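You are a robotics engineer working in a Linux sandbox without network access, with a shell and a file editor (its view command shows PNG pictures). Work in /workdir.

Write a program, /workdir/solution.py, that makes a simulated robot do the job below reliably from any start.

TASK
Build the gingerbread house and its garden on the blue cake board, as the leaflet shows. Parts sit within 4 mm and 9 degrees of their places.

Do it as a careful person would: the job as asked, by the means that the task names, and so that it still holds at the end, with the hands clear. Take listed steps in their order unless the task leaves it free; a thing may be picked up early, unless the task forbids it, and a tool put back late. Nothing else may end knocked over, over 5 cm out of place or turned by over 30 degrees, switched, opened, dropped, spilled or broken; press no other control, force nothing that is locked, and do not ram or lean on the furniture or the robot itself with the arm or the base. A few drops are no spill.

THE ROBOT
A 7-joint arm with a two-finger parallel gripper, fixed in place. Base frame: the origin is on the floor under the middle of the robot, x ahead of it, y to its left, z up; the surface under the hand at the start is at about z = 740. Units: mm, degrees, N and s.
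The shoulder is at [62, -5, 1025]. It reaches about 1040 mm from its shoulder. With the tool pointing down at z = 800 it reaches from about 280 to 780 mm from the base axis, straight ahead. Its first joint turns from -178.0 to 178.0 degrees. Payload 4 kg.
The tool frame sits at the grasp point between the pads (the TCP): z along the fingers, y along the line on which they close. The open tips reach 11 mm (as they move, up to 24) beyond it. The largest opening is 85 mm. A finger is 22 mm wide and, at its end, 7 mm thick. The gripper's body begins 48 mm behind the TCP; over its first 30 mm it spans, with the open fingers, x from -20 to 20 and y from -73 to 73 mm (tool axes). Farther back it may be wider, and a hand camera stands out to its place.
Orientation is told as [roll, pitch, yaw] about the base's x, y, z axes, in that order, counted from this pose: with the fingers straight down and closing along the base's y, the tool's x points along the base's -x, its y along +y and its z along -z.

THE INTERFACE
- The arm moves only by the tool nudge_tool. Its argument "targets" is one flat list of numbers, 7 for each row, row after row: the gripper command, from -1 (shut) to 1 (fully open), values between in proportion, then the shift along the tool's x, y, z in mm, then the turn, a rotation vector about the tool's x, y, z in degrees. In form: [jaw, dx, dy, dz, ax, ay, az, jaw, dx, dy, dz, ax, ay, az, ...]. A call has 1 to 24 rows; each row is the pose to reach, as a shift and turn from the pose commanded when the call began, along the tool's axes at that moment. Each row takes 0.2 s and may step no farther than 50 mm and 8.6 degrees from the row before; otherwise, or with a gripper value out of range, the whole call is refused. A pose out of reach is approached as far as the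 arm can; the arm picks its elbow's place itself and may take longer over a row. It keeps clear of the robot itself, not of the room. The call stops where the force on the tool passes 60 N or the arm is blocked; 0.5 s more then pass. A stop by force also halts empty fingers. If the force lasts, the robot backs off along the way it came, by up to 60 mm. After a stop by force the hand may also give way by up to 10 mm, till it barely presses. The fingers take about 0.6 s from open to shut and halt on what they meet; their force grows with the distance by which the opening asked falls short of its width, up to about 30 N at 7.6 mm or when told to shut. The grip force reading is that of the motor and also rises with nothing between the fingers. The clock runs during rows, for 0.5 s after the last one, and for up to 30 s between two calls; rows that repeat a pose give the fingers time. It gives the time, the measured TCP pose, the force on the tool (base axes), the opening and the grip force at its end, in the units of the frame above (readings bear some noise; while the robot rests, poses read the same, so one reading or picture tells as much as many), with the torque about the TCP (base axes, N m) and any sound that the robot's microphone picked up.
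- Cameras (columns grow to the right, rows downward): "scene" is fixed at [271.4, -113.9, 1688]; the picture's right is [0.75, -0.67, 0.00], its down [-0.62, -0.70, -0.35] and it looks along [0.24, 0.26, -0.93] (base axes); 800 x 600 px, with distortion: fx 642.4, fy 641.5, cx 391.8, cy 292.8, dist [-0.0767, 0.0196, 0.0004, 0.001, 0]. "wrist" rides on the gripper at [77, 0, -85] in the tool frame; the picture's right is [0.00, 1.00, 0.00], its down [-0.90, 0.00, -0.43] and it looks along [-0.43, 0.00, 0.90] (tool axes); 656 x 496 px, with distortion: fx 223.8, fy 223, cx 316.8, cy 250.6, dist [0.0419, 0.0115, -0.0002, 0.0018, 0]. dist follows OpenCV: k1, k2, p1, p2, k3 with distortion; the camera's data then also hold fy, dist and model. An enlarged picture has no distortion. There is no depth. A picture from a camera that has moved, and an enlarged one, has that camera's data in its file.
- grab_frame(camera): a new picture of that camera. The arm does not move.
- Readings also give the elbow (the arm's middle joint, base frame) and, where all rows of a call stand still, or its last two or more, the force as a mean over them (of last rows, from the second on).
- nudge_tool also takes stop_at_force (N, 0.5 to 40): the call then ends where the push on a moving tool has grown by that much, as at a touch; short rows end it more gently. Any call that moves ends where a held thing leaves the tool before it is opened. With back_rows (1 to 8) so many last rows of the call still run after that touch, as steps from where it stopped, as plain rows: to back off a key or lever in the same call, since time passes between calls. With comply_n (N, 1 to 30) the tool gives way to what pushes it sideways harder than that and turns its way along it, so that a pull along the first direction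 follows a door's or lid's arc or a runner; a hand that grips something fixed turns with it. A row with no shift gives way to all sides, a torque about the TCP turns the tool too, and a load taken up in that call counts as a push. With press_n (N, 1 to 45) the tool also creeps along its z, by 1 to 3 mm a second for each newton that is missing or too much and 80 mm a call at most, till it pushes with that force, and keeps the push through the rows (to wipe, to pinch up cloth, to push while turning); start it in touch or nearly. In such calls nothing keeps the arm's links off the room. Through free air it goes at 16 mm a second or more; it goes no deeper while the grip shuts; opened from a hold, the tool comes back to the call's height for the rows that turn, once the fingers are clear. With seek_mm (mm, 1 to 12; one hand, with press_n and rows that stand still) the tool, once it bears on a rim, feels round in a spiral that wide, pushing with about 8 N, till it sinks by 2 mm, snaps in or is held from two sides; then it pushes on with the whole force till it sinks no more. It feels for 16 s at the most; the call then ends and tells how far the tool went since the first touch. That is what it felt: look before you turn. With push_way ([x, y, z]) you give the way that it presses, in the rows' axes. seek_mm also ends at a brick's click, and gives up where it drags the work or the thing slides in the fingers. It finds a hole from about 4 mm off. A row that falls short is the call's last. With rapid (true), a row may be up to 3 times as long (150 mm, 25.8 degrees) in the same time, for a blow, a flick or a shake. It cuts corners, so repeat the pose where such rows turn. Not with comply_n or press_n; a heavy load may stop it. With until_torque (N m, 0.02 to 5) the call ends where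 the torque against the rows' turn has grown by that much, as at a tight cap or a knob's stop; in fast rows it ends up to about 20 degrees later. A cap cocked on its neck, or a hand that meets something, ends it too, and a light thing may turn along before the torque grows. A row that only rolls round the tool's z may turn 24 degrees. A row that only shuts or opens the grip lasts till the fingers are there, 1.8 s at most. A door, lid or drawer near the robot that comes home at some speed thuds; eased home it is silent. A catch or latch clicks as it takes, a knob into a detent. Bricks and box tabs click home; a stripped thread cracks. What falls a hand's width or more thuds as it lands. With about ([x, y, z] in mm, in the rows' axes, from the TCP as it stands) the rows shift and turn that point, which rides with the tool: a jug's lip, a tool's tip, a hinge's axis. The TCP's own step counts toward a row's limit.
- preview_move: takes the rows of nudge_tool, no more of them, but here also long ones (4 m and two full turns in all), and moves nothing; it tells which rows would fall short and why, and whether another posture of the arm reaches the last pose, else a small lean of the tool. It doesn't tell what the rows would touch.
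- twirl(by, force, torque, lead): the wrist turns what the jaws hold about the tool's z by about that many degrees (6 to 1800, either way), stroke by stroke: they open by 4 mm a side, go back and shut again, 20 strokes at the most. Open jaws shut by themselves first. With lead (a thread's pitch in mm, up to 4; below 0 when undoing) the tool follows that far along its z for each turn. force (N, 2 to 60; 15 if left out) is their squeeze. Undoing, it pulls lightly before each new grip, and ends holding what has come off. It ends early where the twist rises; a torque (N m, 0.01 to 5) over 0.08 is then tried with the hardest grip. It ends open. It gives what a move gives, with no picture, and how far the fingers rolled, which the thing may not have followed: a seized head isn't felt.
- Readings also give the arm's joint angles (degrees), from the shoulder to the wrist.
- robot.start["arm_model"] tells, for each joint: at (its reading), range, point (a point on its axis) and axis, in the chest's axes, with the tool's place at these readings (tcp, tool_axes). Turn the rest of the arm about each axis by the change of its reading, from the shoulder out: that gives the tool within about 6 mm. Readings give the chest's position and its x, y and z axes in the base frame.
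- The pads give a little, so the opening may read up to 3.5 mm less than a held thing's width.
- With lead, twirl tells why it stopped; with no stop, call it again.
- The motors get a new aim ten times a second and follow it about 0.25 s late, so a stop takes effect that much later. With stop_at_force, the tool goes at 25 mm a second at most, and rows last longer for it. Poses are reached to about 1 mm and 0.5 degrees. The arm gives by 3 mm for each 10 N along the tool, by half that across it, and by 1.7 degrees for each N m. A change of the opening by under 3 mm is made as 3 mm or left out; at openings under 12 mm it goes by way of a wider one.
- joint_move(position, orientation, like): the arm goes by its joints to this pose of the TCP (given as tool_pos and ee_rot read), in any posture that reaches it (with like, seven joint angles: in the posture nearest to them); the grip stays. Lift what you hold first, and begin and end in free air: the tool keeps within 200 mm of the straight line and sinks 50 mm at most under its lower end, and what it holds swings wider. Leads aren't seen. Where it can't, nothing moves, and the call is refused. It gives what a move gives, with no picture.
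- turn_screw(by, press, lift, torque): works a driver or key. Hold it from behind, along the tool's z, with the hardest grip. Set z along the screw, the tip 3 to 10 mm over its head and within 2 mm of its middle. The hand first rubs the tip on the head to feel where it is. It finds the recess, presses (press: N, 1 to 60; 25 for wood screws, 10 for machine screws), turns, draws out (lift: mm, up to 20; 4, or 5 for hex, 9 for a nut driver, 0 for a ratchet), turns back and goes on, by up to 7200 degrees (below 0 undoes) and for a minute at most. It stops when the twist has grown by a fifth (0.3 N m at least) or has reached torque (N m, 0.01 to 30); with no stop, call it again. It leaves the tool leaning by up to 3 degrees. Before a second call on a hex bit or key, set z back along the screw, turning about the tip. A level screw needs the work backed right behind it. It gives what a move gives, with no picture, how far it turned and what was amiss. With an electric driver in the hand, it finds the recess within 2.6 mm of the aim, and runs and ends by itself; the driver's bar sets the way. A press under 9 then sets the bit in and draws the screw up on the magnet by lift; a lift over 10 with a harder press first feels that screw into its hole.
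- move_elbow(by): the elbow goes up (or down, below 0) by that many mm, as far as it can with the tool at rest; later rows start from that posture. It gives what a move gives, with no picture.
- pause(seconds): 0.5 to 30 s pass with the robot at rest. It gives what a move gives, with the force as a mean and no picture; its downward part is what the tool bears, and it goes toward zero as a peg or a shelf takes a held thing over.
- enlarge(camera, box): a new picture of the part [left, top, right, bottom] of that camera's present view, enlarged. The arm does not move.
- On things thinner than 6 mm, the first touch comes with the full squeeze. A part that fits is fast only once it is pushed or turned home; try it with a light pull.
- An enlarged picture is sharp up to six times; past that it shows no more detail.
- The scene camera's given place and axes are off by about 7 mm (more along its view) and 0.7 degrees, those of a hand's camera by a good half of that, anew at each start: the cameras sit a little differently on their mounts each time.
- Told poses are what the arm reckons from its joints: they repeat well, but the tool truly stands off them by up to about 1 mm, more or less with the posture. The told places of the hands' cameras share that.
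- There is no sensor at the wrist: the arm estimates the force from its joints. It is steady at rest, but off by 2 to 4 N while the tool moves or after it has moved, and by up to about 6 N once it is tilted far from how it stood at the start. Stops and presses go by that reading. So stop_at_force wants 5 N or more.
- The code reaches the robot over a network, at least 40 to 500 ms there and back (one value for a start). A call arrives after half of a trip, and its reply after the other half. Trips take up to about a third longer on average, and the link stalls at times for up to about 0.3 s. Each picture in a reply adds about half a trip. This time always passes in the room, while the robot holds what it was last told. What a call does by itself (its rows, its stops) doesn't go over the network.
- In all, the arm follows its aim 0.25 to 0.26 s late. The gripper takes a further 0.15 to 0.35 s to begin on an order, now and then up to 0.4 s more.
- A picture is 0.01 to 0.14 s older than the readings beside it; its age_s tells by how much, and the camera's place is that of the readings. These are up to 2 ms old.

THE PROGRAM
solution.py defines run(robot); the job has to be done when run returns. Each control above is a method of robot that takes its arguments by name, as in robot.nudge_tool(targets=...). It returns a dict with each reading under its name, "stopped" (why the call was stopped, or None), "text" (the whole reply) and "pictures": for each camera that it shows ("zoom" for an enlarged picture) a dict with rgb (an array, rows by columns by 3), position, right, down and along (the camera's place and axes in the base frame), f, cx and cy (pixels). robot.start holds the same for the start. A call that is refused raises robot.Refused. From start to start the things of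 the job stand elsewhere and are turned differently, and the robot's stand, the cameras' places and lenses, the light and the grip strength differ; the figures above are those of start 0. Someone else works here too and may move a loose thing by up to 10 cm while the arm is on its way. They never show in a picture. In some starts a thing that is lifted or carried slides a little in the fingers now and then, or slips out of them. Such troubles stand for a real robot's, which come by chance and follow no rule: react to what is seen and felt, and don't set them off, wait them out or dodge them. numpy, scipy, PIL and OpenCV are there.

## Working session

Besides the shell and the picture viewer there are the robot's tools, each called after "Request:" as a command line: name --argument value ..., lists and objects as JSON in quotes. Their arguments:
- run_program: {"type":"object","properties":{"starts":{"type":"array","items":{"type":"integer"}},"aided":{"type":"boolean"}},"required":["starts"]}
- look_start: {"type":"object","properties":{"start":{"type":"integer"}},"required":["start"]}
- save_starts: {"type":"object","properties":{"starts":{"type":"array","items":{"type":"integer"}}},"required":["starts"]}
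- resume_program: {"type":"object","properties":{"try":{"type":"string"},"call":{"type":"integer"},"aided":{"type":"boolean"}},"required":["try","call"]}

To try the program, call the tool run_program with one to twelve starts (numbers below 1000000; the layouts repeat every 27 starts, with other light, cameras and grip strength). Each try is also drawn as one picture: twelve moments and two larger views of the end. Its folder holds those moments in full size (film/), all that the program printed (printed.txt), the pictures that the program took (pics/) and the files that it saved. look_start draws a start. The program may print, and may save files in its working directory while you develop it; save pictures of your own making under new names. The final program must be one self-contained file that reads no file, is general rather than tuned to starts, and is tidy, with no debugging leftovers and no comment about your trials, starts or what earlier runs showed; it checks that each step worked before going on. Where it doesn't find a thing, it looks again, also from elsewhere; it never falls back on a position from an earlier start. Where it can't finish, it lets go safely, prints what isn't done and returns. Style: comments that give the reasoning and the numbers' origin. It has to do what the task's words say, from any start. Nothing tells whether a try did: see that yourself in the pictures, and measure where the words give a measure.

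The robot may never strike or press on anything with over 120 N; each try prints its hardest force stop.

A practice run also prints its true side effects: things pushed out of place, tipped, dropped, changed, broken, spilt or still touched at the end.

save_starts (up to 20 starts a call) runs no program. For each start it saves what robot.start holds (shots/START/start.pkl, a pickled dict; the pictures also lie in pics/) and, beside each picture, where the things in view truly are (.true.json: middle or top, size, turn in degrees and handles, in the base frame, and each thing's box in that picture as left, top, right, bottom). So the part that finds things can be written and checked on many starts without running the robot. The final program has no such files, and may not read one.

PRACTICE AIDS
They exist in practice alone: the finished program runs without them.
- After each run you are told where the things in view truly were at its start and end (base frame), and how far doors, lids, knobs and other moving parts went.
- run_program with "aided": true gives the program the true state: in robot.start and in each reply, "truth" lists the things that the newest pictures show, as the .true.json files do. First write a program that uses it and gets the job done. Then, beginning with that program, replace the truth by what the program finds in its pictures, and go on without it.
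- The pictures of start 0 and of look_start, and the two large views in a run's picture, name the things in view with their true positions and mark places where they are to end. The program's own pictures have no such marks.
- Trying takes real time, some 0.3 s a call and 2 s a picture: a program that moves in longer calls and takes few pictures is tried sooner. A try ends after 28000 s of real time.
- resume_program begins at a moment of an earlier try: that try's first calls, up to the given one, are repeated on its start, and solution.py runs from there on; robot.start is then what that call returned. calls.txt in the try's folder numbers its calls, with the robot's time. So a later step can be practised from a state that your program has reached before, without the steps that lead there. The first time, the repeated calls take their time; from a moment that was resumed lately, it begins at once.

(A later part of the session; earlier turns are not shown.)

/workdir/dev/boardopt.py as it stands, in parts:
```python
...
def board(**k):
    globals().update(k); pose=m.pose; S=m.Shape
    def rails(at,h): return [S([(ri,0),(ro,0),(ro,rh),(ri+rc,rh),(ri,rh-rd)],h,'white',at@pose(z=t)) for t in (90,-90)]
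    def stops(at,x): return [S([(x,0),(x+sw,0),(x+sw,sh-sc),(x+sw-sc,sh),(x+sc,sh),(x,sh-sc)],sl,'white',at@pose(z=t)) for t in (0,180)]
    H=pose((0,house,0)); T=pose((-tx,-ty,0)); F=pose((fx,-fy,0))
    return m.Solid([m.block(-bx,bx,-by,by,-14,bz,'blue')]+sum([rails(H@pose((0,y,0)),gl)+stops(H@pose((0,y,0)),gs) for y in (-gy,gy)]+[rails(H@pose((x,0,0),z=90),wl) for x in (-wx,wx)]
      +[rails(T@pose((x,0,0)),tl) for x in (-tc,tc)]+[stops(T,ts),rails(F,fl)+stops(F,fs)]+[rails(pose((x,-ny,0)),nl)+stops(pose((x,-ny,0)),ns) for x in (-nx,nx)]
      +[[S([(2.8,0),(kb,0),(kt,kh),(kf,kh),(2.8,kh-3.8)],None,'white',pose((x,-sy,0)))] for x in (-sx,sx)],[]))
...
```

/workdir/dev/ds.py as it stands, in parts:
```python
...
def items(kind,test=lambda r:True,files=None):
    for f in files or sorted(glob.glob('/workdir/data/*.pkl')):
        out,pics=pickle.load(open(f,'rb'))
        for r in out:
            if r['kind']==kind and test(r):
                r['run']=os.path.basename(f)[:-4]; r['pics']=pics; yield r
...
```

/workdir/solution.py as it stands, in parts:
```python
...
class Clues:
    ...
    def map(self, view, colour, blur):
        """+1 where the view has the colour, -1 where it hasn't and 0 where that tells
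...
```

Request:
run_program --starts '[1000,1001,1002,1003,1004,1005]'

```text
start 1000: the program ran to its end; ended at 726 s after 286 calls; force stops 0; side effects: none; picture: runs/047_start1000/film.png
truly, at the start (base frame, mm): blue cake board middle [206.0, 498.0, 754.0], turned 50.0 degrees; gingerbread window gable middle [149.0, 746.0, 803.0], turned -46.0 degrees; gingerbread door gable middle [182.0, 777.0, 803.0], turned -46.0 degrees; gingerbread side piece middle [-13.0, 590.0, 781.0], turned -46.0 degrees; gingerbread side piece middle [19.0, 621.0, 781.0], turned -46.0 degrees; gingerbread roof piece middle [351.0, 325.0, 762.0], turned 45.0 degrees; gingerbread roof piece middle [416.0, 390.0, 762.0], turned 45.0 degrees; gingerbread chimney middle [471.0, 446.0, 768.0], turned -45.0 degrees; forked tree half middle [84.0, 683.0, 783.0], turned -46.0 degrees; pointed tree half middle [117.0, 715.0, 793.0], turned -46.0 degrees; gingerbread figure middle [52.0, 652.0, 783.0], turned -46.0 degrees; red lollipop middle [504.0, 411.0, 784.0], turned -45.0 degrees; yellow lollipop middle [443.0, 514.0, 753.0], turned 25.0 degrees; gingerbread fence middle [276.0, 251.0, 766.0], turned -45.0 degrees; gingerbread fence middle [306.0, 281.0, 766.0], turned -45.0 degrees; slotted holder middle [84.0, 683.0, 749.0], turned -46.0 degrees
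truly, at the end (base frame, mm): blue cake board middle [206.0, 498.0, 754.0], turned 50.0 degrees; gingerbread window gable middle [136.0, 556.0, 807.0], turned -130.0 degrees; gingerbread door gable middle [196.0, 506.0, 807.0], turned -130.0 degrees; gingerbread roof piece middle [142.0, 502.0, 847.0], turned 50.0 degrees; gingerbread roof piece middle [189.0, 561.0, 847.0], turned 50.0 degrees; gingerbread chimney middle [165.0, 530.0, 876.0], turned -130.0 degrees; forked tree half middle [173.0, 410.0, 787.0], turned -130.0 degrees; pointed tree half middle [173.0, 410.0, 797.0], turned -40.0 degrees; gingerbread figure middle [281.0, 541.0, 787.0], turned -130.0 degrees; red lollipop middle [233.0, 441.0, 788.0], turned -25.0 degrees; yellow lollipop middle [265.0, 479.0, 788.0], turned -50.0 degrees; gingerbread fence middle [234.0, 379.0, 770.0], turned -130.0 degrees; gingerbread fence middle [327.0, 489.0, 770.0], turned -131.0 degrees; flat holder middle [375.0, 350.0, 752.0], turned -45.0 degrees; peg block middle [396.0, 141.0, 760.0], turned -45.0 degrees; folded t-shirt middle [541.0, 255.0, 771.0], turned -44.0 degrees
All parts are in their places.

start 1001: the program ran to its end; ended at 585 s after 264 calls; force stops 0; side effects: none; picture: runs/047_start1001/film.png
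truly, at the start (base frame, mm): blue cake board middle [508.0, 214.0, 754.0], turned 10.0 degrees; gingerbread window gable middle [603.0, 438.0, 803.0], turned -90.0 degrees; gingerbread door gable middle [648.0, 438.0, 803.0], turned -90.0 degrees; gingerbread side piece middle [378.0, 438.0, 781.0], turned -90.0 degrees; gingerbread side piece middle [423.0, 438.0, 781.0], turned -90.0 degrees; gingerbread roof piece middle [478.0, -18.0, 762.0], turned 0.0 degrees; gingerbread roof piece middle [570.0, -18.0, 762.0], turned 0.0 degrees; gingerbread chimney middle [648.0, -18.0, 768.0], turned -90.0 degrees; forked tree half middle [513.0, 438.0, 783.0], turned -90.0 degrees; pointed tree half middle [558.0, 438.0, 793.0], turned -90.0 degrees; gingerbread figure middle [468.0, 438.0, 783.0], turned -90.0 degrees; red lollipop middle [647.0, -66.0, 784.0], turned -90.0 degrees; yellow lollipop middle [650.0, 27.0, 784.0], turned -90.0 degrees; gingerbread fence middle [373.0, -18.0, 766.0], turned -90.0 degrees; gingerbread fence middle [415.0, -18.0, 766.0], turned -90.0 degrees; slotted holder middle [513.0, 438.0, 749.0], turned -90.0 degrees
truly, at the end (base frame, mm): blue cake board middle [508.0, 214.0, 754.0], turned 10.0 degrees; gingerbread window gable middle [492.0, 303.0, 807.0], turned -170.0 degrees; gingerbread door gable middle [505.0, 226.0, 807.0], turned -170.0 degrees; gingerbread side piece middle [455.0, 258.0, 785.0], turned -80.0 degrees; gingerbread side piece middle [542.0, 273.0, 785.0], turned -80.0 degrees; gingerbread roof piece middle [461.0, 259.0, 847.0], turned 10.0 degrees; gingerbread roof piece middle [535.0, 271.0, 847.0], turned 10.0 degrees; gingerbread chimney middle [498.0, 265.0, 875.0], turned 10.0 degrees; forked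 tree half middle [427.0, 167.0, 787.0], turned -169.0 degrees; pointed tree half middle [427.0, 168.0, 797.0], turned -80.0 degrees; gingerbread figure middle [593.0, 198.0, 787.0], turned -170.0 degrees; red lollipop middle [494.0, 152.0, 788.0], turned -50.0 degrees; yellow lollipop middle [540.0, 162.0, 788.0], turned -80.0 degrees; gingerbread fence middle [453.0, 104.0, 770.0], turned 10.0 degrees; gingerbread fence middle [595.0, 129.0, 770.0], turned 10.0 degrees
All parts are in their places.

start 1002: the program ran to its end; ended at 576 s after 270 calls; force stops 0; side effects: none; picture: runs/047_start1002/film.png
truly, at the start (base frame, mm): blue cake board middle [293.0, 503.0, 754.0], turned -46.0 degrees; gingerbread window gable middle [161.0, 723.0, 803.0], turned -44.0 degrees; gingerbread door gable middle [192.0, 755.0, 803.0], turned -44.0 degrees; gingerbread side piece middle [3.0, 562.0, 781.0], turned -44.0 degrees; gingerbread side piece middle [35.0, 594.0, 781.0], turned -44.0 degrees; gingerbread roof piece middle [421.0, 325.0, 762.0], turned 45.0 degrees; gingerbread roof piece middle [486.0, 390.0, 762.0], turned 45.0 degrees; gingerbread chimney middle [542.0, 446.0, 768.0], turned -45.0 degrees; forked tree half middle [98.0, 659.0, 783.0], turned -44.0 degrees; pointed tree half middle [129.0, 691.0, 793.0], turned -44.0 degrees; gingerbread figure middle [66.0, 626.0, 783.0], turned -44.0 degrees; red lollipop middle [574.0, 411.0, 784.0], turned -45.0 degrees; yellow lollipop middle [511.0, 479.0, 784.0], turned -45.0 degrees; gingerbread fence middle [347.0, 251.0, 766.0], turned -45.0 degrees; gingerbread fence middle [377.0, 281.0, 766.0], turned -45.0 degrees; dolly peg middle [-36.0, 672.0, 747.0], turned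 -40.0 degrees
truly, at the end (base frame, mm): blue cake board middle [293.0, 503.0, 754.0], turned -46.0 degrees; gingerbread window gable middle [358.0, 566.0, 807.0], turned -46.0 degrees; gingerbread door gable middle [302.0, 512.0, 807.0], turned -46.0 degrees; gingerbread roof piece middle [304.0, 566.0, 847.0], turned 134.0 degrees; gingerbread roof piece middle [356.0, 512.0, 847.0], turned 134.0 degrees; gingerbread chimney middle [330.0, 539.0, 875.0], turned 134.0 degrees; forked tree half middle [209.0, 543.0, 787.0], turned -46.0 degrees; pointed tree half middle [209.0, 544.0, 797.0], turned -136.0 degrees; gingerbread figure middle [329.0, 423.0, 787.0], turned -46.0 degrees; red lollipop middle [233.0, 479.0, 788.0], turned -15.0 degrees; yellow lollipop middle [268.0, 445.0, 788.0], turned -45.0 degrees; gingerbread fence middle [173.0, 485.0, 770.0], turned 134.0 degrees; gingerbread fence middle [273.0, 383.0, 770.0], turned 134.0 degrees; slotted holder middle [98.0, 659.0, 749.0], turned -44.0 degrees
All parts are in their places.

start 1003: the program ran to its end; ended at 655 s after 291 calls; force stops 0; side effects: none; picture: runs/047_start1003/film.png
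truly, at the start (base frame, mm): blue cake board middle [587.0, 319.0, 754.0], turned -90.0 degrees; gingerbread window gable middle [611.0, 548.0, 803.0], turned -87.0 degrees; gingerbread door gable middle [656.0, 550.0, 803.0], turned -87.0 degrees; gingerbread side piece middle [386.0, 538.0, 781.0], turned -87.0 degrees; gingerbread side piece middle [431.0, 540.0, 781.0], turned -87.0 degrees; gingerbread roof piece middle [478.0, 96.0, 762.0], turned -2.0 degrees; gingerbread roof piece middle [570.0, 92.0, 762.0], turned -2.0 degrees; gingerbread chimney middle [647.0, 89.0, 768.0], turned -92.0 degrees; forked tree half middle [521.0, 544.0, 783.0], turned -87.0 degrees; pointed tree half middle [566.0, 546.0, 793.0], turned -87.0 degrees; gingerbread figure middle [476.0, 542.0, 783.0], turned -87.0 degrees; red lollipop middle [627.0, 49.0, 757.0], turned 9.0 degrees; yellow lollipop middle [665.0, 153.0, 753.0], turned 72.0 degrees; gingerbread fence middle [373.0, 100.0, 766.0], turned -92.0 degrees; gingerbread fence middle [415.0, 98.0, 766.0], turned -92.0 degrees; dolly peg middle [400.0, 651.0, 747.0], turned -85.0 degrees
truly, at the end (base frame, mm): blue cake board middle [587.0, 319.0, 754.0], turned -90.0 degrees; gingerbread window gable middle [679.0, 318.0, 807.0], turned -90.0 degrees; gingerbread door gable middle [601.0, 319.0, 807.0], turned -90.0 degrees; gingerbread side piece middle [640.0, 363.0, 785.0], turned 179.0 degrees; gingerbread side piece middle [640.0, 275.0, 785.0], turned 180.0 degrees; gingerbread roof piece middle [641.0, 356.0, 847.0], turned 90.0 degrees; gingerbread roof piece middle [639.0, 281.0, 847.0], turned 90.0 degrees; gingerbread chimney middle [640.0, 319.0, 875.0], turned -90.0 degrees; forked tree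 half middle [556.0, 407.0, 787.0], turned -90.0 degrees; pointed tree half middle [557.0, 407.0, 797.0], turned 180.0 degrees; gingerbread figure middle [557.0, 237.0, 787.0], turned -90.0 degrees; red lollipop middle [530.0, 343.0, 788.0], turned 158.0 degrees; yellow lollipop middle [528.0, 294.0, 788.0], turned 137.0 degrees; gingerbread fence middle [490.0, 392.0, 770.0], turned -90.0 degrees; gingerbread fence middle [489.0, 248.0, 770.0], turned -90.0 degrees; flat holder middle [513.0, 94.0, 752.0], turned -92.0 degrees
All parts are in their places.

start 1004: the program ran to its end; ended at 674 s after 287 calls; force stops 0; side effects: none; picture: runs/047_start1004/film.png
truly, at the start (base frame, mm): blue cake board middle [399.0, 557.0, 754.0], turned 129.0 degrees; gingerbread window gable middle [251.0, 737.0, 803.0], turned -46.0 degrees; gingerbread door gable middle [284.0, 768.0, 803.0], turned -46.0 degrees; gingerbread side piece middle [89.0, 581.0, 781.0], turned -46.0 degrees; gingerbread side piece middle [121.0, 612.0, 781.0], turned -46.0 degrees; gingerbread roof piece middle [492.0, 325.0, 762.0], turned 45.0 degrees; gingerbread roof piece middle [557.0, 390.0, 762.0], turned 45.0 degrees; gingerbread chimney middle [628.0, 489.0, 758.0], turned -51.0 degrees; forked tree half middle [186.0, 674.0, 783.0], turned -46.0 degrees; pointed tree half middle [219.0, 705.0, 793.0], turned -46.0 degrees; gingerbread figure middle [154.0, 643.0, 783.0], turned -46.0 degrees; red lollipop middle [645.0, 411.0, 784.0], turned -45.0 degrees; yellow lollipop middle [599.0, 452.0, 757.0], turned -53.0 degrees; gingerbread fence middle [418.0, 251.0, 766.0], turned -45.0 degrees; gingerbread fence middle [448.0, 281.0, 766.0], turned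 -45.0 degrees; peg block middle [537.0, 142.0, 760.0], turned -45.0 degrees
truly, at the end (base frame, mm): blue cake board middle [399.0, 557.0, 754.0], turned 129.0 degrees; gingerbread window gable middle [328.0, 500.0, 807.0], turned -51.0 degrees; gingerbread door gable middle [389.0, 549.0, 807.0], turned -51.0 degrees; gingerbread side piece middle [386.0, 490.0, 785.0], turned -141.0 degrees; gingerbread side piece middle [331.0, 559.0, 785.0], turned -141.0 degrees; gingerbread roof piece middle [383.0, 495.0, 847.0], turned 129.0 degrees; gingerbread roof piece middle [336.0, 554.0, 847.0], turned 129.0 degrees; gingerbread chimney middle [359.0, 524.0, 875.0], turned -51.0 degrees; forked tree half middle [480.0, 509.0, 787.0], turned -51.0 degrees; pointed tree half middle [480.0, 510.0, 797.0], turned -141.0 degrees; gingerbread figure middle [372.0, 639.0, 787.0], turned -51.0 degrees; red lollipop middle [461.0, 573.0, 788.0], turned -36.0 degrees; yellow lollipop middle [428.0, 613.0, 788.0], turned 122.0 degrees; gingerbread fence middle [521.0, 563.0, 770.0], turned 129.0 degrees; gingerbread fence middle [430.0, 676.0, 770.0], turned -51.0 degrees; peg block middle [537.0, 142.0, 760.0], turned -45.0 degrees
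All parts are in their places.

start 1005: the program ran to its end; ended at 693 s after 275 calls; force stops 0; side effects: none; picture: runs/047_start1005/film.png
truly, at the start (base frame, mm): blue cake board middle [578.0, 207.0, 754.0], turned -88.0 degrees; gingerbread window gable middle [578.0, 429.0, 803.0], turned -92.0 degrees; gingerbread door gable middle [623.0, 427.0, 803.0], turned -92.0 degrees; gingerbread side piece middle [353.0, 436.0, 781.0], turned -92.0 degrees; gingerbread side piece middle [398.0, 435.0, 781.0], turned -92.0 degrees; gingerbread roof piece middle [478.0, -18.0, 762.0], turned 0.0 degrees; gingerbread roof piece middle [570.0, -18.0, 762.0], turned 0.0 degrees; gingerbread chimney middle [648.0, -18.0, 768.0], turned -90.0 degrees; forked tree half middle [488.0, 432.0, 783.0], turned -92.0 degrees; pointed tree half middle [533.0, 430.0, 793.0], turned -92.0 degrees; gingerbread figure middle [443.0, 433.0, 783.0], turned -92.0 degrees; red lollipop middle [647.0, -66.0, 784.0], turned -90.0 degrees; yellow lollipop middle [650.0, 27.0, 784.0], turned -90.0 degrees; gingerbread fence middle [373.0, -18.0, 766.0], turned -90.0 degrees; gingerbread fence middle [415.0, -18.0, 766.0], turned -90.0 degrees; slotted holder middle [488.0, 432.0, 749.0], turned -92.0 degrees
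truly, at the end (base frame, mm): blue cake board middle [578.0, 207.0, 754.0], turned -88.0 degrees; gingerbread window gable middle [669.0, 211.0, 807.0], turned -88.0 degrees; gingerbread door gable middle [591.0, 207.0, 807.0], turned -88.0 degrees; gingerbread roof piece middle [628.0, 246.0, 847.0], turned 93.0 degrees; gingerbread roof piece middle [631.0, 172.0, 847.0], turned 93.0 degrees; gingerbread chimney middle [630.0, 209.0, 875.0], turned 93.0 degrees; forked tree half middle [543.0, 293.0, 787.0], turned -88.0 degrees; pointed tree half middle [543.0, 293.0, 797.0], turned -178.0 degrees; gingerbread figure middle [551.0, 123.0, 787.0], turned -88.0 degrees; red lollipop middle [520.0, 229.0, 788.0], turned -42.0 degrees; yellow lollipop middle [521.0, 180.0, 788.0], turned -118.0 degrees; gingerbread fence middle [477.0, 275.0, 770.0], turned 92.0 degrees; gingerbread fence middle [483.0, 131.0, 770.0], turned 92.0 degrees; slotted holder middle [488.0, 432.0, 749.0], turned -92.0 degrees
chimney: it isn't where it was
All parts are in their places.
```

```bash
mkdir -p /workdir/dev && cat > /workdir/dev/endcheck.py <<'EOF'
"""usage: endcheck.py < lines 'start: name x y z turn; ...' (board first)"""
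import sys,numpy as np
G={'W':[(0,91,807,0)],'D':[(0,13,807,0)],'S':[(-44,52,785,90),(44,52,785,90)],'R':[(-37.5,52,847,0),(37.5,52,847,0)],
   'C':[(0,52,875,0)],'TF':[(-88,-32,787,0)],'TP':[(-88,-32,797,90)],'M':[(82,-30,787,0)],'LR':[(-24,-58,788,None)],'LY':[(24,-58,788,None)],
   'F':[(-72,-98,770,0),(72,-98,770,0)]}
for line in sys.stdin:
    if not line.strip(): continue
    s,rest=line.split(':'); items=[i.split() for i in rest.split(';')]
    b=np.array(items[0][1:],float); a=np.radians(b[3]); R=np.array([[np.cos(a),np.sin(a)],[-np.sin(a),np.cos(a)]])
    out=[];worst=(0,0)
    for it in items[1:]:
        v=np.array(it[1:],float); p=np.r_[R@(v[:2]-b[:2]),v[2]]
        d,g=min(((np.linalg.norm(p-g[:3]),g) for g in G[it[0]]),key=lambda x:x[0])
        t=0 if g[3] is None else abs((v[3]-b[3]-g[3]+90)%180-90)
        out.append(f'{it[0]} {d:.1f}/{t:.0f}'); worst=(max(worst[0],d),max(worst[1],t))
    print(s,'worst %.1f mm %.0f deg |'%worst,', '.join(out))
EOF
cd /workdir; python dev/endcheck.py <<'EOF'
1000: B 206 498 754 50; W 136 556 807 -130; D 196 506 807 -130; R 142 502 847 50; R 189 561 847 50; C 165 530 876 -130; TF 173 410 787 -130; TP 173 410 797 -40; M 281 541 787 -130; LR 233 441 788 0; LY 265 479 788 0; F 234 379 770 -130; F 327 489 770 -131
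1001: B 508 214 754 10; W 492 303 807 -170; D 505 226 807 -170; S 455 258 785 -80; S 542 273 785 -80; R 461 259 847 10; R 535 271 847 10; C 498 265 875 10; TF 427 167 787 -169; TP 427 168 797 -80; M 593 198 787 -170; LR 494 152 788 0; LY 540 162 788 0; F 453 104 770 10; F 595 129 770 10
1002: B 293 503 754 -46; W 358 566 807 -46; D 302 512 807 -46; R 304 566 847 134; R 356 512 847 134; C 330 539 875 134; TF 209 543 787 -46; TP 209 544 797 -136; M 329 423 787 -46; LR 233 479 788 0; LY 268 445 788 0; F 173 485 770 134; F 273 383 770 134
1003: B 587 319 754 -90; W 679 318 807 -90; D 601 319 807 -90; S 640 363 785 179; S 640 275 785 180; R 641 356 847 90; R 639 281 847 90; C 640 319 875 -90; TF 556 407 787 -90; TP 557 407 797 180; M 557 237 787 -90; LR 530 343 788 0; LY 528 294 788 0; F 490 392 770 -90; F 489 248 770 -90
1004: B 399 557 754 129; W 328 500 807 -51; D 389 549 807 -51; S 386 490 785 -141; S 331 559 785 -141; R 383 495 847 129; R 336 554 847 129; C 359 524 875 -51; TF 480 509 787 -51; TP 480 510 797 -141; M 372 639 787 -51; LR 461 573 788 0; LY 428 613 788 0; F 521 563 770 129; F 430 676 770 -51
1005: B 578 207 754 -88; W 669 211 807 -88; D 591 207 807 -88; R 628 246 847 93; R 631 172 847 93; C 630 209 875 93; TF 543 293 787 -88; TP 543 293 797 -178; M 551 123 787 -88; LR 520 229 788 0; LY 521 180 788 0; F 477 275 770 92; F 483 131 770 92
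EOF
ls runs/047_start1000 runs/047_start1000/film
```

```text
1000 worst 2.4 mm 1 deg | W 0.6/0, D 0.4/0, R 0.7/0, R 1.5/0, C 2.1/0, TF 0.9/0, TP 0.9/0, M 0.9/0, LR 2.4/0, LY 0.9/0, F 1.2/0, F 1.2/1
1001 worst 2.0 mm 1 deg | W 0.6/0, D 1.1/0, S 0.8/0, S 0.3/0, R 1.1/0, R 1.2/0, C 1.0/0, TF 0.2/1, TP 0.8/0, M 1.2/0, LR 0.8/0, LY 2.0/0, F 1.5/0, F 1.4/0
1002 worst 1.9 mm 0 deg | W 0.5/0, D 0.4/0, R 0.4/0, R 0.5/0, C 0.4/0, TF 1.1/0, TP 0.2/0, M 0.6/0, LR 1.9/0, LY 0.4/0, F 1.8/0, F 0.5/0
1003 worst 2.1 mm 1 deg | W 1.4/0, D 1.0/0, S 1.0/1, S 1.0/0, R 2.1/0, R 0.5/0, C 1.0/0, TF 1.0/0, TP 2.0/0, M 0.0/0, LR 1.0/0, LY 1.4/0, F 1.4/0, F 1.0/0
1004 worst 2.6 mm 0 deg | W 0.4/0, D 0.2/0, S 0.3/0, S 0.5/0, R 0.8/0, R 1.2/0, C 0.5/0, TF 0.8/0, TP 1.5/0, M 1.4/0, LR 2.6/0, LY 1.3/0, F 0.6/0, F 1.4/0
1005 worst 1.0 mm 1 deg | W 0.8/0, D 0.5/0, R 0.7/1, R 0.7/1, C 0.2/1, TF 0.8/0, TP 0.8/0, M 1.0/0, LR 0.8/0, LY 1.0/0, F 0.8/0, F 0.8/0
runs/047_start1000:
calls.txt
film
film.png
pics
printed.txt
solution.py

runs/047_start1000/film:
00_0s.png
01_36s.png
02_69s.png
03_116s.png
04_149s.png
05_188s.png
06_239s.png
07_300s.png
08_380s.png
09_474s.png
10_594s.png
11_726s.png
```

View /workdir/runs/047_start1000/film.png

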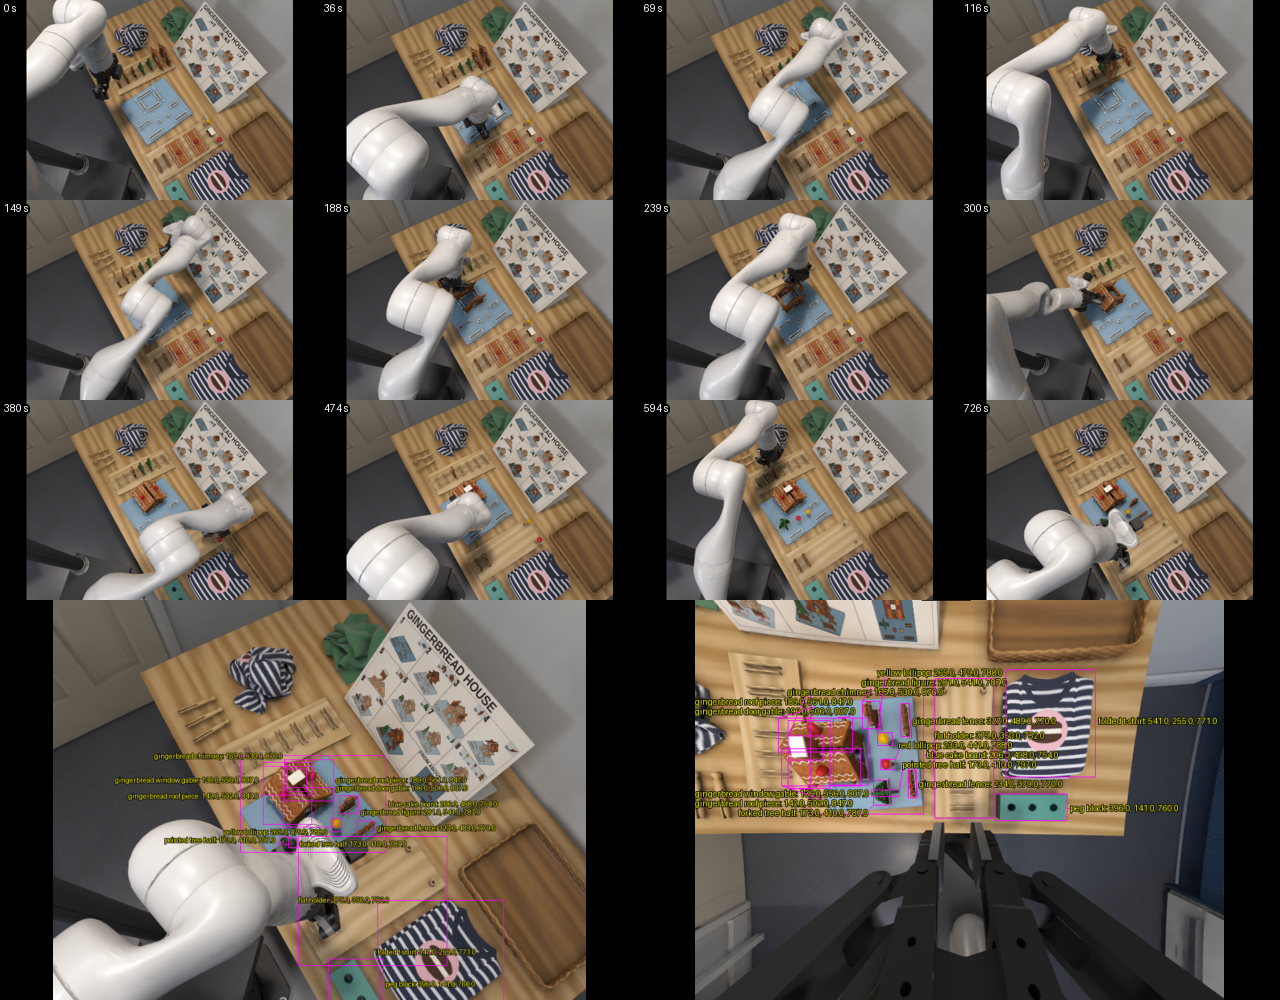

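Request:
run_program --starts '[1006,1007,1008,1009,1010,1011]'

```text
start 1006: the program ran to its end; ended at 589 s after 266 calls; force stops 0; side effects: none; picture: runs/048_start1006/film.png
truly, at the start (base frame, mm): blue cake board middle [263.0, 485.0, 754.0], turned -143.0 degrees; gingerbread window gable middle [187.0, 736.0, 803.0], turned -45.0 degrees; gingerbread door gable middle [219.0, 768.0, 803.0], turned -45.0 degrees; gingerbread side piece middle [28.0, 577.0, 781.0], turned -45.0 degrees; gingerbread side piece middle [60.0, 609.0, 781.0], turned -45.0 degrees; gingerbread roof piece middle [421.0, 325.0, 762.0], turned 45.0 degrees; gingerbread roof piece middle [486.0, 390.0, 762.0], turned 45.0 degrees; gingerbread chimney middle [542.0, 445.0, 768.0], turned -45.0 degrees; forked tree half middle [124.0, 672.0, 783.0], turned -45.0 degrees; pointed tree half middle [156.0, 704.0, 793.0], turned -45.0 degrees; gingerbread figure middle [92.0, 641.0, 783.0], turned -45.0 degrees; red lollipop middle [574.0, 411.0, 784.0], turned -45.0 degrees; yellow lollipop middle [511.0, 478.0, 784.0], turned -45.0 degrees; gingerbread fence middle [347.0, 251.0, 766.0], turned -45.0 degrees; gingerbread fence middle [377.0, 281.0, 766.0], turned -45.0 degrees; flat holder middle [446.0, 350.0, 752.0], turned -45.0 degrees
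truly, at the end (base frame, mm): blue cake board middle [263.0, 485.0, 754.0], turned -143.0 degrees; gingerbread window gable middle [317.0, 412.0, 807.0], turned -144.0 degrees; gingerbread door gable middle [271.0, 475.0, 807.0], turned -144.0 degrees; gingerbread side piece middle [259.0, 418.0, 785.0], turned -53.0 degrees; gingerbread roof piece middle [324.0, 467.0, 847.0], turned 36.0 degrees; gingerbread roof piece middle [265.0, 421.0, 847.0], turned 37.0 degrees; gingerbread chimney middle [295.0, 443.0, 875.0], turned 36.0 degrees; forked tree half middle [315.0, 564.0, 787.0], turned -143.0 degrees; pointed tree half middle [315.0, 564.0, 797.0], turned -53.0 degrees; gingerbread figure middle [179.0, 460.0, 787.0], turned -144.0 degrees; red lollipop middle [246.0, 544.0, 788.0], turned -8.0 degrees; yellow lollipop middle [210.0, 519.0, 788.0], turned -52.0 degrees; gingerbread fence middle [148.0, 522.0, 770.0], turned 36.0 degrees; slotted holder middle [124.0, 672.0, 749.0], turned -45.0 degrees; flat holder middle [446.0, 350.0, 752.0], turned -45.0 degrees; dolly peg middle [-36.0, 672.0, 747.0], turned -40.0 degrees
All parts are in their places.

start 1007: the program ran to its end; ended at 682 s after 279 calls; force stops 0; side effects: none; picture: runs/048_start1007/film.png
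truly, at the start (base frame, mm): blue cake board middle [532.0, 266.0, 754.0], turned -92.0 degrees; gingerbread window gable middle [603.0, 488.0, 803.0], turned -90.0 degrees; gingerbread door gable middle [648.0, 488.0, 803.0], turned -90.0 degrees; gingerbread side piece middle [378.0, 488.0, 781.0], turned -90.0 degrees; gingerbread side piece middle [423.0, 488.0, 781.0], turned -90.0 degrees; gingerbread roof piece middle [478.0, 32.0, 762.0], turned 0.0 degrees; gingerbread roof piece middle [570.0, 32.0, 762.0], turned 0.0 degrees; gingerbread chimney middle [648.0, 32.0, 768.0], turned -90.0 degrees; forked tree half middle [513.0, 488.0, 783.0], turned -90.0 degrees; pointed tree half middle [558.0, 488.0, 793.0], turned -90.0 degrees; gingerbread figure middle [468.0, 488.0, 783.0], turned -90.0 degrees; red lollipop middle [647.0, -16.0, 784.0], turned -90.0 degrees; yellow lollipop middle [640.0, 128.0, 747.0], turned -80.0 degrees; gingerbread fence middle [373.0, 32.0, 766.0], turned -90.0 degrees; gingerbread fence middle [415.0, 32.0, 766.0], turned -90.0 degrees; peg block middle [380.0, -130.0, 760.0], turned -90.0 degrees
truly, at the end (base frame, mm): blue cake board middle [532.0, 266.0, 754.0], turned -92.0 degrees; gingerbread window gable middle [622.0, 262.0, 807.0], turned -92.0 degrees; gingerbread door gable middle [544.0, 266.0, 807.0], turned -92.0 degrees; gingerbread side piece middle [585.0, 308.0, 785.0], turned 178.0 degrees; gingerbread side piece middle [581.0, 221.0, 785.0], turned 178.0 degrees; gingerbread roof piece middle [585.0, 301.0, 847.0], turned 88.0 degrees; gingerbread roof piece middle [582.0, 227.0, 847.0], turned 88.0 degrees; gingerbread chimney middle [584.0, 264.0, 875.0], turned -92.0 degrees; forked tree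 half middle [504.0, 355.0, 787.0], turned -92.0 degrees; pointed tree half middle [504.0, 355.0, 797.0], turned 177.0 degrees; gingerbread figure middle [499.0, 185.0, 787.0], turned -92.0 degrees; red lollipop middle [475.0, 294.0, 788.0], turned -47.0 degrees; yellow lollipop middle [470.0, 246.0, 788.0], turned -46.0 degrees; gingerbread fence middle [437.0, 342.0, 770.0], turned -92.0 degrees; gingerbread fence middle [431.0, 199.0, 770.0], turned -92.0 degrees; flat holder middle [513.0, 32.0, 752.0], turned -90.0 degrees
All parts are in their places.

start 1008: the program ran to its end; ended at 742 s after 284 calls; force stops 0; side effects: none; picture: runs/048_start1008/film.png
truly, at the start (base frame, mm): blue cake board middle [319.0, 552.0, 754.0], turned -43.0 degrees; gingerbread window gable middle [171.0, 718.0, 803.0], turned -49.0 degrees; gingerbread door gable middle [205.0, 748.0, 803.0], turned -49.0 degrees; gingerbread side piece middle [2.0, 570.0, 781.0], turned -49.0 degrees; gingerbread side piece middle [36.0, 600.0, 781.0], turned -49.0 degrees; gingerbread roof piece middle [421.0, 325.0, 762.0], turned 45.0 degrees; gingerbread roof piece middle [486.0, 390.0, 762.0], turned 45.0 degrees; gingerbread chimney middle [542.0, 446.0, 768.0], turned -45.0 degrees; forked tree half middle [104.0, 659.0, 783.0], turned -49.0 degrees; pointed tree half middle [137.0, 689.0, 793.0], turned -49.0 degrees; gingerbread figure middle [70.0, 629.0, 783.0], turned -49.0 degrees; red lollipop middle [574.0, 411.0, 784.0], turned -45.0 degrees; yellow lollipop middle [486.0, 483.0, 753.0], turned 5.0 degrees; gingerbread fence middle [347.0, 251.0, 766.0], turned -45.0 degrees; gingerbread fence middle [377.0, 281.0, 766.0], turned -45.0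 degrees; dolly peg middle [-36.0, 672.0, 747.0], turned -40.0 degrees
truly, at the end (base frame, mm): blue cake board middle [319.0, 552.0, 754.0], turned -43.0 degrees; gingerbread window gable middle [382.0, 618.0, 807.0], turned -43.0 degrees; gingerbread door gable middle [328.0, 561.0, 807.0], turned -43.0 degrees; gingerbread side piece middle [323.0, 620.0, 785.0], turned -133.0 degrees; gingerbread roof piece middle [328.0, 615.0, 847.0], turned 137.0 degrees; gingerbread roof piece middle [383.0, 564.0, 847.0], turned 137.0 degrees; gingerbread chimney middle [355.0, 590.0, 875.0], turned 137.0 degrees; forked tree half middle [233.0, 588.0, 787.0], turned -43.0 degrees; pointed tree half middle [234.0, 589.0, 797.0], turned -133.0 degrees; gingerbread figure middle [360.0, 473.0, 787.0], turned -43.0 degrees; red lollipop middle [259.0, 525.0, 788.0], turned -12.0 degrees; yellow lollipop middle [295.0, 491.0, 788.0], turned 11.0 degrees; gingerbread fence middle [200.0, 529.0, 770.0], turned 137.0 degrees; gingerbread fence middle [305.0, 430.0, 770.0], turned 137.0 degrees; slotted holder middle [103.0, 659.0, 749.0], turned -49.0 degrees; dolly peg middle [-36.0, 672.0, 747.0], turned -40.0 degrees
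All parts are in their places.

start 1009: the program ran to its end; ended at 849 s after 382 calls; force stops 0; side effects: none; picture: runs/048_start1009/film.png
truly, at the start (base frame, mm): blue cake board middle [334.0, 502.0, 754.0], turned -44.0 degrees; gingerbread window gable middle [223.0, 701.0, 803.0], turned -45.0 degrees; gingerbread door gable middle [254.0, 733.0, 803.0], turned -45.0 degrees; gingerbread side piece middle [64.0, 542.0, 781.0], turned -45.0 degrees; gingerbread side piece middle [95.0, 573.0, 781.0], turned -45.0 degrees; gingerbread roof piece middle [457.0, 290.0, 762.0], turned 45.0 degrees; gingerbread roof piece middle [522.0, 355.0, 762.0], turned 45.0 degrees; gingerbread chimney middle [595.0, 472.0, 751.0], turned 118.0 degrees; forked tree half middle [159.0, 637.0, 783.0], turned -45.0 degrees; pointed tree half middle [191.0, 669.0, 793.0], turned -45.0 degrees; gingerbread figure middle [127.0, 605.0, 783.0], turned -45.0 degrees; red lollipop middle [610.0, 376.0, 784.0], turned -45.0 degrees; yellow lollipop middle [521.0, 439.0, 755.0], turned 42.0 degrees; gingerbread fence middle [383.0, 216.0, 766.0], turned -45.0 degrees; gingerbread fence middle [412.0, 245.0, 766.0], turned -45.0 degrees; peg block middle [502.0, 106.0, 760.0], turned -45.0 degrees
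truly, at the end (base frame, mm): blue cake board middle [334.0, 502.0, 754.0], turned -44.0 degrees; gingerbread window gable middle [398.0, 567.0, 807.0], turned 136.0 degrees; gingerbread door gable middle [343.0, 511.0, 807.0], turned -44.0 degrees; gingerbread roof piece middle [344.0, 566.0, 847.0], turned 136.0 degrees; gingerbread roof piece middle [397.0, 513.0, 847.0], turned 136.0 degrees; gingerbread chimney middle [371.0, 539.0, 875.0], turned 136.0 degrees; forked tree half middle [249.0, 540.0, 787.0], turned -44.0 degrees; pointed tree half middle [249.0, 540.0, 797.0], turned -134.0 degrees; gingerbread figure middle [373.0, 423.0, 787.0], turned -44.0 degrees; red lollipop middle [277.0, 477.0, 788.0], turned -14.0 degrees; yellow lollipop middle [311.0, 443.0, 788.0], turned 149.0 degrees; gingerbread fence middle [215.0, 481.0, 770.0], turned 136.0 degrees; gingerbread fence middle [318.0, 381.0, 770.0], turned 136.0 degrees; dolly peg middle [-1.0, 637.0, 747.0], turned -40.0 degrees; slotted holder middle [159.0, 637.0, 749.0], turned -45.0 degrees
right roof: it isn't where it was
All parts are in their places.

start 1010: the program ran to its end; ended at 561 s after 290 calls; force stops 0; side effects: none; picture: runs/048_start1010/film.png
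truly, at the start (base frame, mm): blue cake board middle [529.0, 258.0, 754.0], turned -86.0 degrees; gingerbread window gable middle [531.0, 483.0, 803.0], turned -93.0 degrees; gingerbread door gable middle [576.0, 481.0, 803.0], turned -93.0 degrees; gingerbread side piece middle [306.0, 494.0, 781.0], turned -93.0 degrees; gingerbread side piece middle [351.0, 492.0, 781.0], turned -93.0 degrees; gingerbread roof piece middle [416.0, 38.0, 762.0], turned 0.0 degrees; gingerbread roof piece middle [508.0, 37.0, 762.0], turned 0.0 degrees; gingerbread chimney middle [586.0, 37.0, 768.0], turned -90.0 degrees; forked tree half middle [441.0, 487.0, 783.0], turned -93.0 degrees; pointed tree half middle [486.0, 485.0, 793.0], turned -93.0 degrees; gingerbread figure middle [396.0, 490.0, 783.0], turned -93.0 degrees; red lollipop middle [585.0, -11.0, 784.0], turned -90.0 degrees; yellow lollipop middle [587.0, 82.0, 784.0], turned -90.0 degrees; gingerbread fence middle [311.0, 38.0, 766.0], turned -90.0 degrees; gingerbread fence middle [353.0, 38.0, 766.0], turned -90.0 degrees; folded t-shirt middle [513.0, -153.0, 771.0], turned -89.0 degrees
truly, at the end (base frame, mm): blue cake board middle [529.0, 258.0, 754.0], turned -86.0 degrees; gingerbread window gable middle [620.0, 264.0, 807.0], turned -86.0 degrees; gingerbread door gable middle [542.0, 259.0, 807.0], turned -86.0 degrees; gingerbread side piece middle [579.0, 305.0, 785.0], turned -176.0 degrees; gingerbread side piece middle [585.0, 217.0, 785.0], turned -176.0 degrees; gingerbread roof piece middle [579.0, 298.0, 847.0], turned 94.0 degrees; gingerbread roof piece middle [583.0, 224.0, 847.0], turned 94.0 degrees; gingerbread chimney middle [581.0, 261.0, 875.0], turned -86.0 degrees; forked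 tree half middle [492.0, 343.0, 787.0], turned -86.0 degrees; pointed tree half middle [492.0, 343.0, 797.0], turned -176.0 degrees; gingerbread figure middle [504.0, 174.0, 787.0], turned -86.0 degrees; red lollipop middle [471.0, 281.0, 788.0], turned -56.0 degrees; yellow lollipop middle [474.0, 233.0, 788.0], turned -71.0 degrees; gingerbread fence middle [427.0, 323.0, 770.0], turned -86.0 degrees; gingerbread fence middle [436.0, 180.0, 770.0], turned -86.0 degrees; flat holder middle [451.0, 37.0, 752.0], turned -90.0 degrees
All parts are in their places.

start 1011: the program ran to its end; ended at 599 s after 275 calls; force stops 0; side effects: none; picture: runs/048_start1011/film.png
truly, at the start (base frame, mm): blue cake board middle [421.0, 309.0, 754.0], turned 179.0 degrees; gingerbread window gable middle [583.0, 540.0, 803.0], turned -84.0 degrees; gingerbread door gable middle [627.0, 545.0, 803.0], turned -84.0 degrees; gingerbread side piece middle [359.0, 516.0, 781.0], turned -84.0 degrees; gingerbread side piece middle [404.0, 521.0, 781.0], turned -84.0 degrees; gingerbread roof piece middle [428.0, 82.0, 762.0], turned 0.0 degrees; gingerbread roof piece middle [520.0, 82.0, 762.0], turned 0.0 degrees; gingerbread chimney middle [644.0, 89.0, 763.0], turned -55.0 degrees; forked tree half middle [493.0, 531.0, 783.0], turned -84.0 degrees; pointed tree half middle [538.0, 535.0, 793.0], turned -84.0 degrees; gingerbread figure middle [448.0, 526.0, 783.0], turned -84.0 degrees; red lollipop middle [597.0, 34.0, 784.0], turned -90.0 degrees; yellow lollipop middle [599.0, 127.0, 784.0], turned -90.0 degrees; gingerbread fence middle [323.0, 82.0, 766.0], turned -90.0 degrees; gingerbread fence middle [365.0, 82.0, 766.0], turned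 -90.0 degrees; flat holder middle [463.0, 82.0, 752.0], turned -90.0 degrees
truly, at the end (base frame, mm): blue cake board middle [421.0, 309.0, 754.0], turned 179.0 degrees; gingerbread window gable middle [420.0, 218.0, 807.0], turned 179.0 degrees; gingerbread door gable middle [421.0, 296.0, 807.0], turned 180.0 degrees; gingerbread side piece middle [377.0, 258.0, 785.0], turned -90.0 degrees; gingerbread roof piece middle [458.0, 257.0, 847.0], turned -1.0 degrees; gingerbread roof piece middle [383.0, 258.0, 847.0], turned -1.0 degrees; gingerbread chimney middle [421.0, 257.0, 875.0], turned -1.0 degrees; forked tree half middle [509.0, 341.0, 787.0], turned 179.0 degrees; pointed tree half middle [510.0, 341.0, 797.0], turned -91.0 degrees; gingerbread figure middle [339.0, 341.0, 787.0], turned 179.0 degrees; red lollipop middle [446.0, 367.0, 788.0], turned -46.0 degrees; yellow lollipop middle [398.0, 368.0, 788.0], turned -60.0 degrees; gingerbread fence middle [495.0, 407.0, 770.0], turned 179.0 degrees; gingerbread fence middle [350.0, 408.0, 770.0], turned 180.0 degrees; slotted holder middle [493.0, 531.0, 749.0], turned -84.0 degrees; flat holder middle [463.0, 82.0, 752.0], turned -90.0 degrees
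All parts are in their places.
```

```bash
cd /workdir; python dev/endcheck.py <<'EOF'
1006: B 263 485 754 -143; W 317 412 807 -144; D 271 475 807 -144; S 259 418 785 -53; R 324 467 847 36; R 265 421 847 37; C 295 443 875 36; TF 315 564 787 -143; TP 315 564 797 -53; M 179 460 787 -144; LR 246 544 788 0; LY 210 519 788 0; F 148 522 770 36
1007: B 532 266 754 -92; W 622 262 807 -92; D 544 266 807 -92; S 585 308 785 178; S 581 221 785 178; R 585 301 847 88; R 582 227 847 88; C 584 264 875 -92; TF 504 355 787 -92; TP 504 355 797 177; M 499 185 787 -92; LR 475 294 788 0; LY 470 246 788 0; F 437 342 770 -92; F 431 199 770 -92
1008: B 319 552 754 -43; W 382 618 807 -43; D 328 561 807 -43; S 323 620 785 -133; R 328 615 847 137; R 383 564 847 137; C 355 590 875 137; TF 233 588 787 -43; TP 234 589 797 -133; M 360 473 787 -43; LR 259 525 788 0; LY 295 491 788 0; F 200 529 770 137; F 305 430 770 137
1009: B 334 502 754 -44; W 398 567 807 136; D 343 511 807 -44; R 344 566 847 136; R 397 513 847 136; C 371 539 875 136; TF 249 540 787 -44; TP 249 540 797 -134; M 373 423 787 -44; LR 277 477 788 0; LY 311 443 788 0; F 215 481 770 136; F 318 381 770 136
1010: B 529 258 754 -86; W 620 264 807 -86; D 542 259 807 -86; S 579 305 785 -176; S 585 217 785 -176; R 579 298 847 94; R 583 224 847 94; C 581 261 875 -86; TF 492 343 787 -86; TP 492 343 797 -176; M 504 174 787 -86; LR 471 281 788 0; LY 474 233 788 0; F 427 323 770 -86; F 436 180 770 -86
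1011: B 421 309 754 179; W 420 218 807 179; D 421 296 807 180; S 377 258 785 -90; R 458 257 847 -1; R 383 258 847 -1; C 421 257 875 -1; TF 509 341 787 179; TP 510 341 797 -91; M 339 341 787 179; LR 446 367 788 0; LY 398 368 788 0; F 495 407 770 179; F 350 408 770 180
EOF
cp solution.py bak/solution_final_047.py; md5sum solution.py
for s in 047_start1000 047_start1002 047_start1005 048_start1006 048_start1008 048_start1009 048_start1011; do echo $s $(tail -1 runs/$s/calls.txt | cut -c1-100); done; head -3 runs/047_start1000/calls.txt | cut -c1-200; python - <<'EOF'
import json,glob
f=sorted(glob.glob('/workdir/shots/*/pics/*scene*.true.json'))[0]
print(open(f).read()[:700])
EOF
```

```text
1006 worst 2.5 mm 1 deg | W 0.8/1, D 0.4/1, S 1.0/0, R 1.0/1, R 0.7/0, C 0.8/1, TF 1.1/0, TP 1.1/0, M 0.6/1, LR 2.2/0, LY 2.4/0, F 2.5/1
1007 worst 3.8 mm 1 deg | W 1.3/0, D 1.1/0, S 0.5/0, S 1.6/0, R 0.7/0, R 0.7/0, C 0.2/0, TF 0.9/0, TP 0.9/1, M 0.2/0, LR 2.0/0, LY 3.8/0, F 0.8/0, F 1.6/0
1008 worst 3.0 mm 0 deg | W 1.1/0, D 0.5/0, S 0.7/0, R 1.1/0, R 1.2/0, C 0.5/0, TF 0.6/0, TP 1.2/0, M 1.9/0, LR 3.0/0, LY 3.0/0, F 0.7/0, F 1.2/0
1009 worst 1.0 mm 0 deg | W 0.9/0, D 0.4/0, R 1.0/0, R 0.4/0, C 1.0/0, TF 0.5/0, TP 0.5/0, M 1.0/0, LR 0.6/0, LY 0.6/0, F 1.0/0, F 0.6/0
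1010 worst 3.5 mm 0 deg | W 0.4/0, D 0.1/0, S 1.3/0, S 1.3/0, R 1.3/0, R 0.5/0, C 0.6/0, TF 1.2/0, TP 1.2/0, M 0.8/0, LR 3.5/0, LY 3.2/0, F 0.8/0, F 0.7/0
1011 worst 1.6 mm 1 deg | W 0.6/0, D 0.2/1, S 0.9/1, R 0.8/0, R 0.5/0, C 0.9/0, TF 1.6/0, TP 1.6/0, M 0.8/0, LR 0.4/0, LY 0.6/0, F 1.3/0, F 0.8/1
c6d4635bcf0009f5475dea8a5d6d2d4c  solution.py
047_start1000 286 725.3 s enlarge
047_start1002 270 576.3 s enlarge
047_start1005 275 692.8 s enlarge
048_start1006 266 588.6 s enlarge
048_start1008 284 741.2 s enlarge
048_start1009 382 849.0 s enlarge
048_start1011 275 598.9 s enlarge
1 1.9 s nudge_tool
2 3.9 s nudge_tool
3 10.3 s nudge_tool
{"time_s": 0.0, "things": [{"name": "blue cake board", "centre": [528.0, 159.0, 754.0], "size": [260.0, 235.0, 28.0], "yaw": -86.0, "tilt": 0, "foot_top_z": [740.0, 768.0], "box": [287, 191, 505, 394]}, {"name": "gingerbread window gable", "centre": [572.0, 387.0, 803.0], "size": [133.0, 7.0, 106.0], "yaw": -90.0, "tilt": 0, "foot_top_z": [750.0, 856.0], "box": [311, 161, 329, 183]}, {"name": "gingerbread door gable", "centre": [617.0, 387.0, 803.0], "size": [133.0, 7.0, 106.0], "yaw": -90.0, "tilt": 0, "foot_top_z": [750.0, 856.0], "box": [327, 124, 369, 183]}, {"name": "gingerbread side piece", "centre": [347.0, 389.0, 781.0], "size": [69.0, 7.0, 62.0], "yaw": -90.0, "tilt": 0, "foot_top_z
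```

```bash
cd /workdir; cat > dev/inspect_solution.py <<'EOF'
import numpy as np
G={'gingerbread side piece':[(-44,52,785,90),(44,52,785,90)],'gingerbread fence':[(-72,-98,770,0),(72,-98,770,0)],
   'red lollipop':[(-24,-58,788,None)],'yellow lollipop':[(24,-58,788,None)]}
def things(r):
    t=r.get('truth') or []
    if isinstance(t,dict):
        t=t.get('things') or sum([v['things'] if isinstance(v,dict) else v for v in t.values()],[])
    return t
def run(robot):
    seen={}; board=None; tilts=0
    def note(r):
        nonlocal board,tilts
        for t in things(r):
            if t['name']=='blue cake board': board=t
        for t in things(r):
            if board and t['name'] in G:
                a=np.radians(board['yaw']); R=np.array([[np.cos(a),np.sin(a)],[-np.sin(a),np.cos(a)]])
                p=np.r_[R@(np.array(t['centre'][:2])-board['centre'][:2]),t['centre'][2]]
                d,g=min(((np.linalg.norm(p-g[:3]),g) for g in G[t['name']]),key=lambda x:x[0])
                turn=0 if g[3] is None else abs((t['yaw']-board['yaw']-g[3]+90)%180-90)
                seen[t['name'],g[0]]=f"{d:.1f} mm, turn {turn:.0f}, tilt {t['tilt']}"
    note(robot.grab_frame(camera='wrist')); note(robot.grab_frame(camera='scene'))
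    c=np.array(board['centre'][:2]); a=np.radians(board['yaw'])
    ex,ey=np.array([np.cos(a),np.sin(a)]),np.array([-np.sin(a),np.cos(a)]); h=c+52*ey
    for off in [s*d*ex+k*ey for d in (200,140) for k in (0,-80,80) for s in (1,-1)]+[-150*ey]:
        if len(seen)==6: break
        p=h+off; yaw=np.degrees(np.arctan2(p[1],p[0]))
        p=p+77*np.array([np.cos(np.radians(yaw)),np.sin(np.radians(yaw))])*0
        for y in (yaw,yaw+180):
            try:
                robot.joint_move(position=[*map(float,p),1030.],orientation=[0,0,float((y+180)%360-180)])
            except robot.Refused:
                continue
            note(robot.grab_frame(camera='wrist')); note(robot.grab_frame(camera='scene'))
    for k in sorted(seen): print(k,seen[k])
EOF
cp dev/inspect_solution.py solution.py
```

```text
(no output)
```

Request:
resume_program --try "047_start1002" --call 270 --aided true

```text
start 1002: the program ran to its end; ended at 577 s after 2 calls; force stops 0; side effects: none; picture: runs/049_start1002/film.png
truly, at the start (base frame, mm): blue cake board middle [293.0, 503.0, 754.0], turned -46.0 degrees; gingerbread window gable middle [161.0, 723.0, 803.0], turned -44.0 degrees; gingerbread door gable middle [192.0, 755.0, 803.0], turned -44.0 degrees; gingerbread side piece middle [3.0, 562.0, 781.0], turned -44.0 degrees; gingerbread side piece middle [35.0, 594.0, 781.0], turned -44.0 degrees; gingerbread roof piece middle [421.0, 325.0, 762.0], turned 45.0 degrees; gingerbread roof piece middle [486.0, 390.0, 762.0], turned 45.0 degrees; gingerbread chimney middle [542.0, 446.0, 768.0], turned -45.0 degrees; forked tree half middle [98.0, 659.0, 783.0], turned -44.0 degrees; pointed tree half middle [129.0, 691.0, 793.0], turned -44.0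 degrees; gingerbread figure middle [66.0, 626.0, 783.0], turned -44.0 degrees; red lollipop middle [574.0, 411.0, 784.0], turned -45.0 degrees; yellow lollipop middle [511.0, 479.0, 784.0], turned -45.0 degrees; gingerbread fence middle [347.0, 251.0, 766.0], turned -45.0 degrees; gingerbread fence middle [377.0, 281.0, 766.0], turned -45.0 degrees; dolly peg middle [-36.0, 672.0, 747.0], turned -40.0 degrees
truly, at the end (base frame, mm): blue cake board middle [293.0, 503.0, 754.0], turned -46.0 degrees; gingerbread window gable middle [358.0, 566.0, 807.0], turned -46.0 degrees; gingerbread door gable middle [302.0, 512.0, 807.0], turned -46.0 degrees; gingerbread roof piece middle [304.0, 566.0, 847.0], turned 134.0 degrees; gingerbread roof piece middle [356.0, 512.0, 847.0], turned 134.0 degrees; gingerbread chimney middle [330.0, 539.0, 875.0], turned 134.0 degrees; forked tree half middle [209.0, 543.0, 787.0], turned -46.0 degrees; pointed tree half middle [209.0, 544.0, 797.0], turned -136.0 degrees; gingerbread figure middle [329.0, 423.0, 787.0], turned -46.0 degrees; red lollipop middle [233.0, 479.0, 788.0], turned -15.0 degrees; yellow lollipop middle [268.0, 445.0, 788.0], turned -45.0 degrees; gingerbread fence middle [173.0, 485.0, 770.0], turned 134.0 degrees; gingerbread fence middle [273.0, 383.0, 770.0], turned 134.0 degrees; slotted holder middle [98.0, 659.0, 749.0], turned -44.0 degrees
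('gingerbread fence', -72) 1.8 mm, turn 0, tilt 0
('gingerbread fence', 72) 0.5 mm, turn 0, tilt 0
('gingerbread side piece', -44) 0.9 mm, turn 1, tilt 0
('gingerbread side piece', 44) 1.1 mm, turn 0, tilt 0
('red lollipop', -24) 1.9 mm, turn 0, tilt 2
('yellow lollipop', 24) 0.4 mm, turn 0, tilt 0
```

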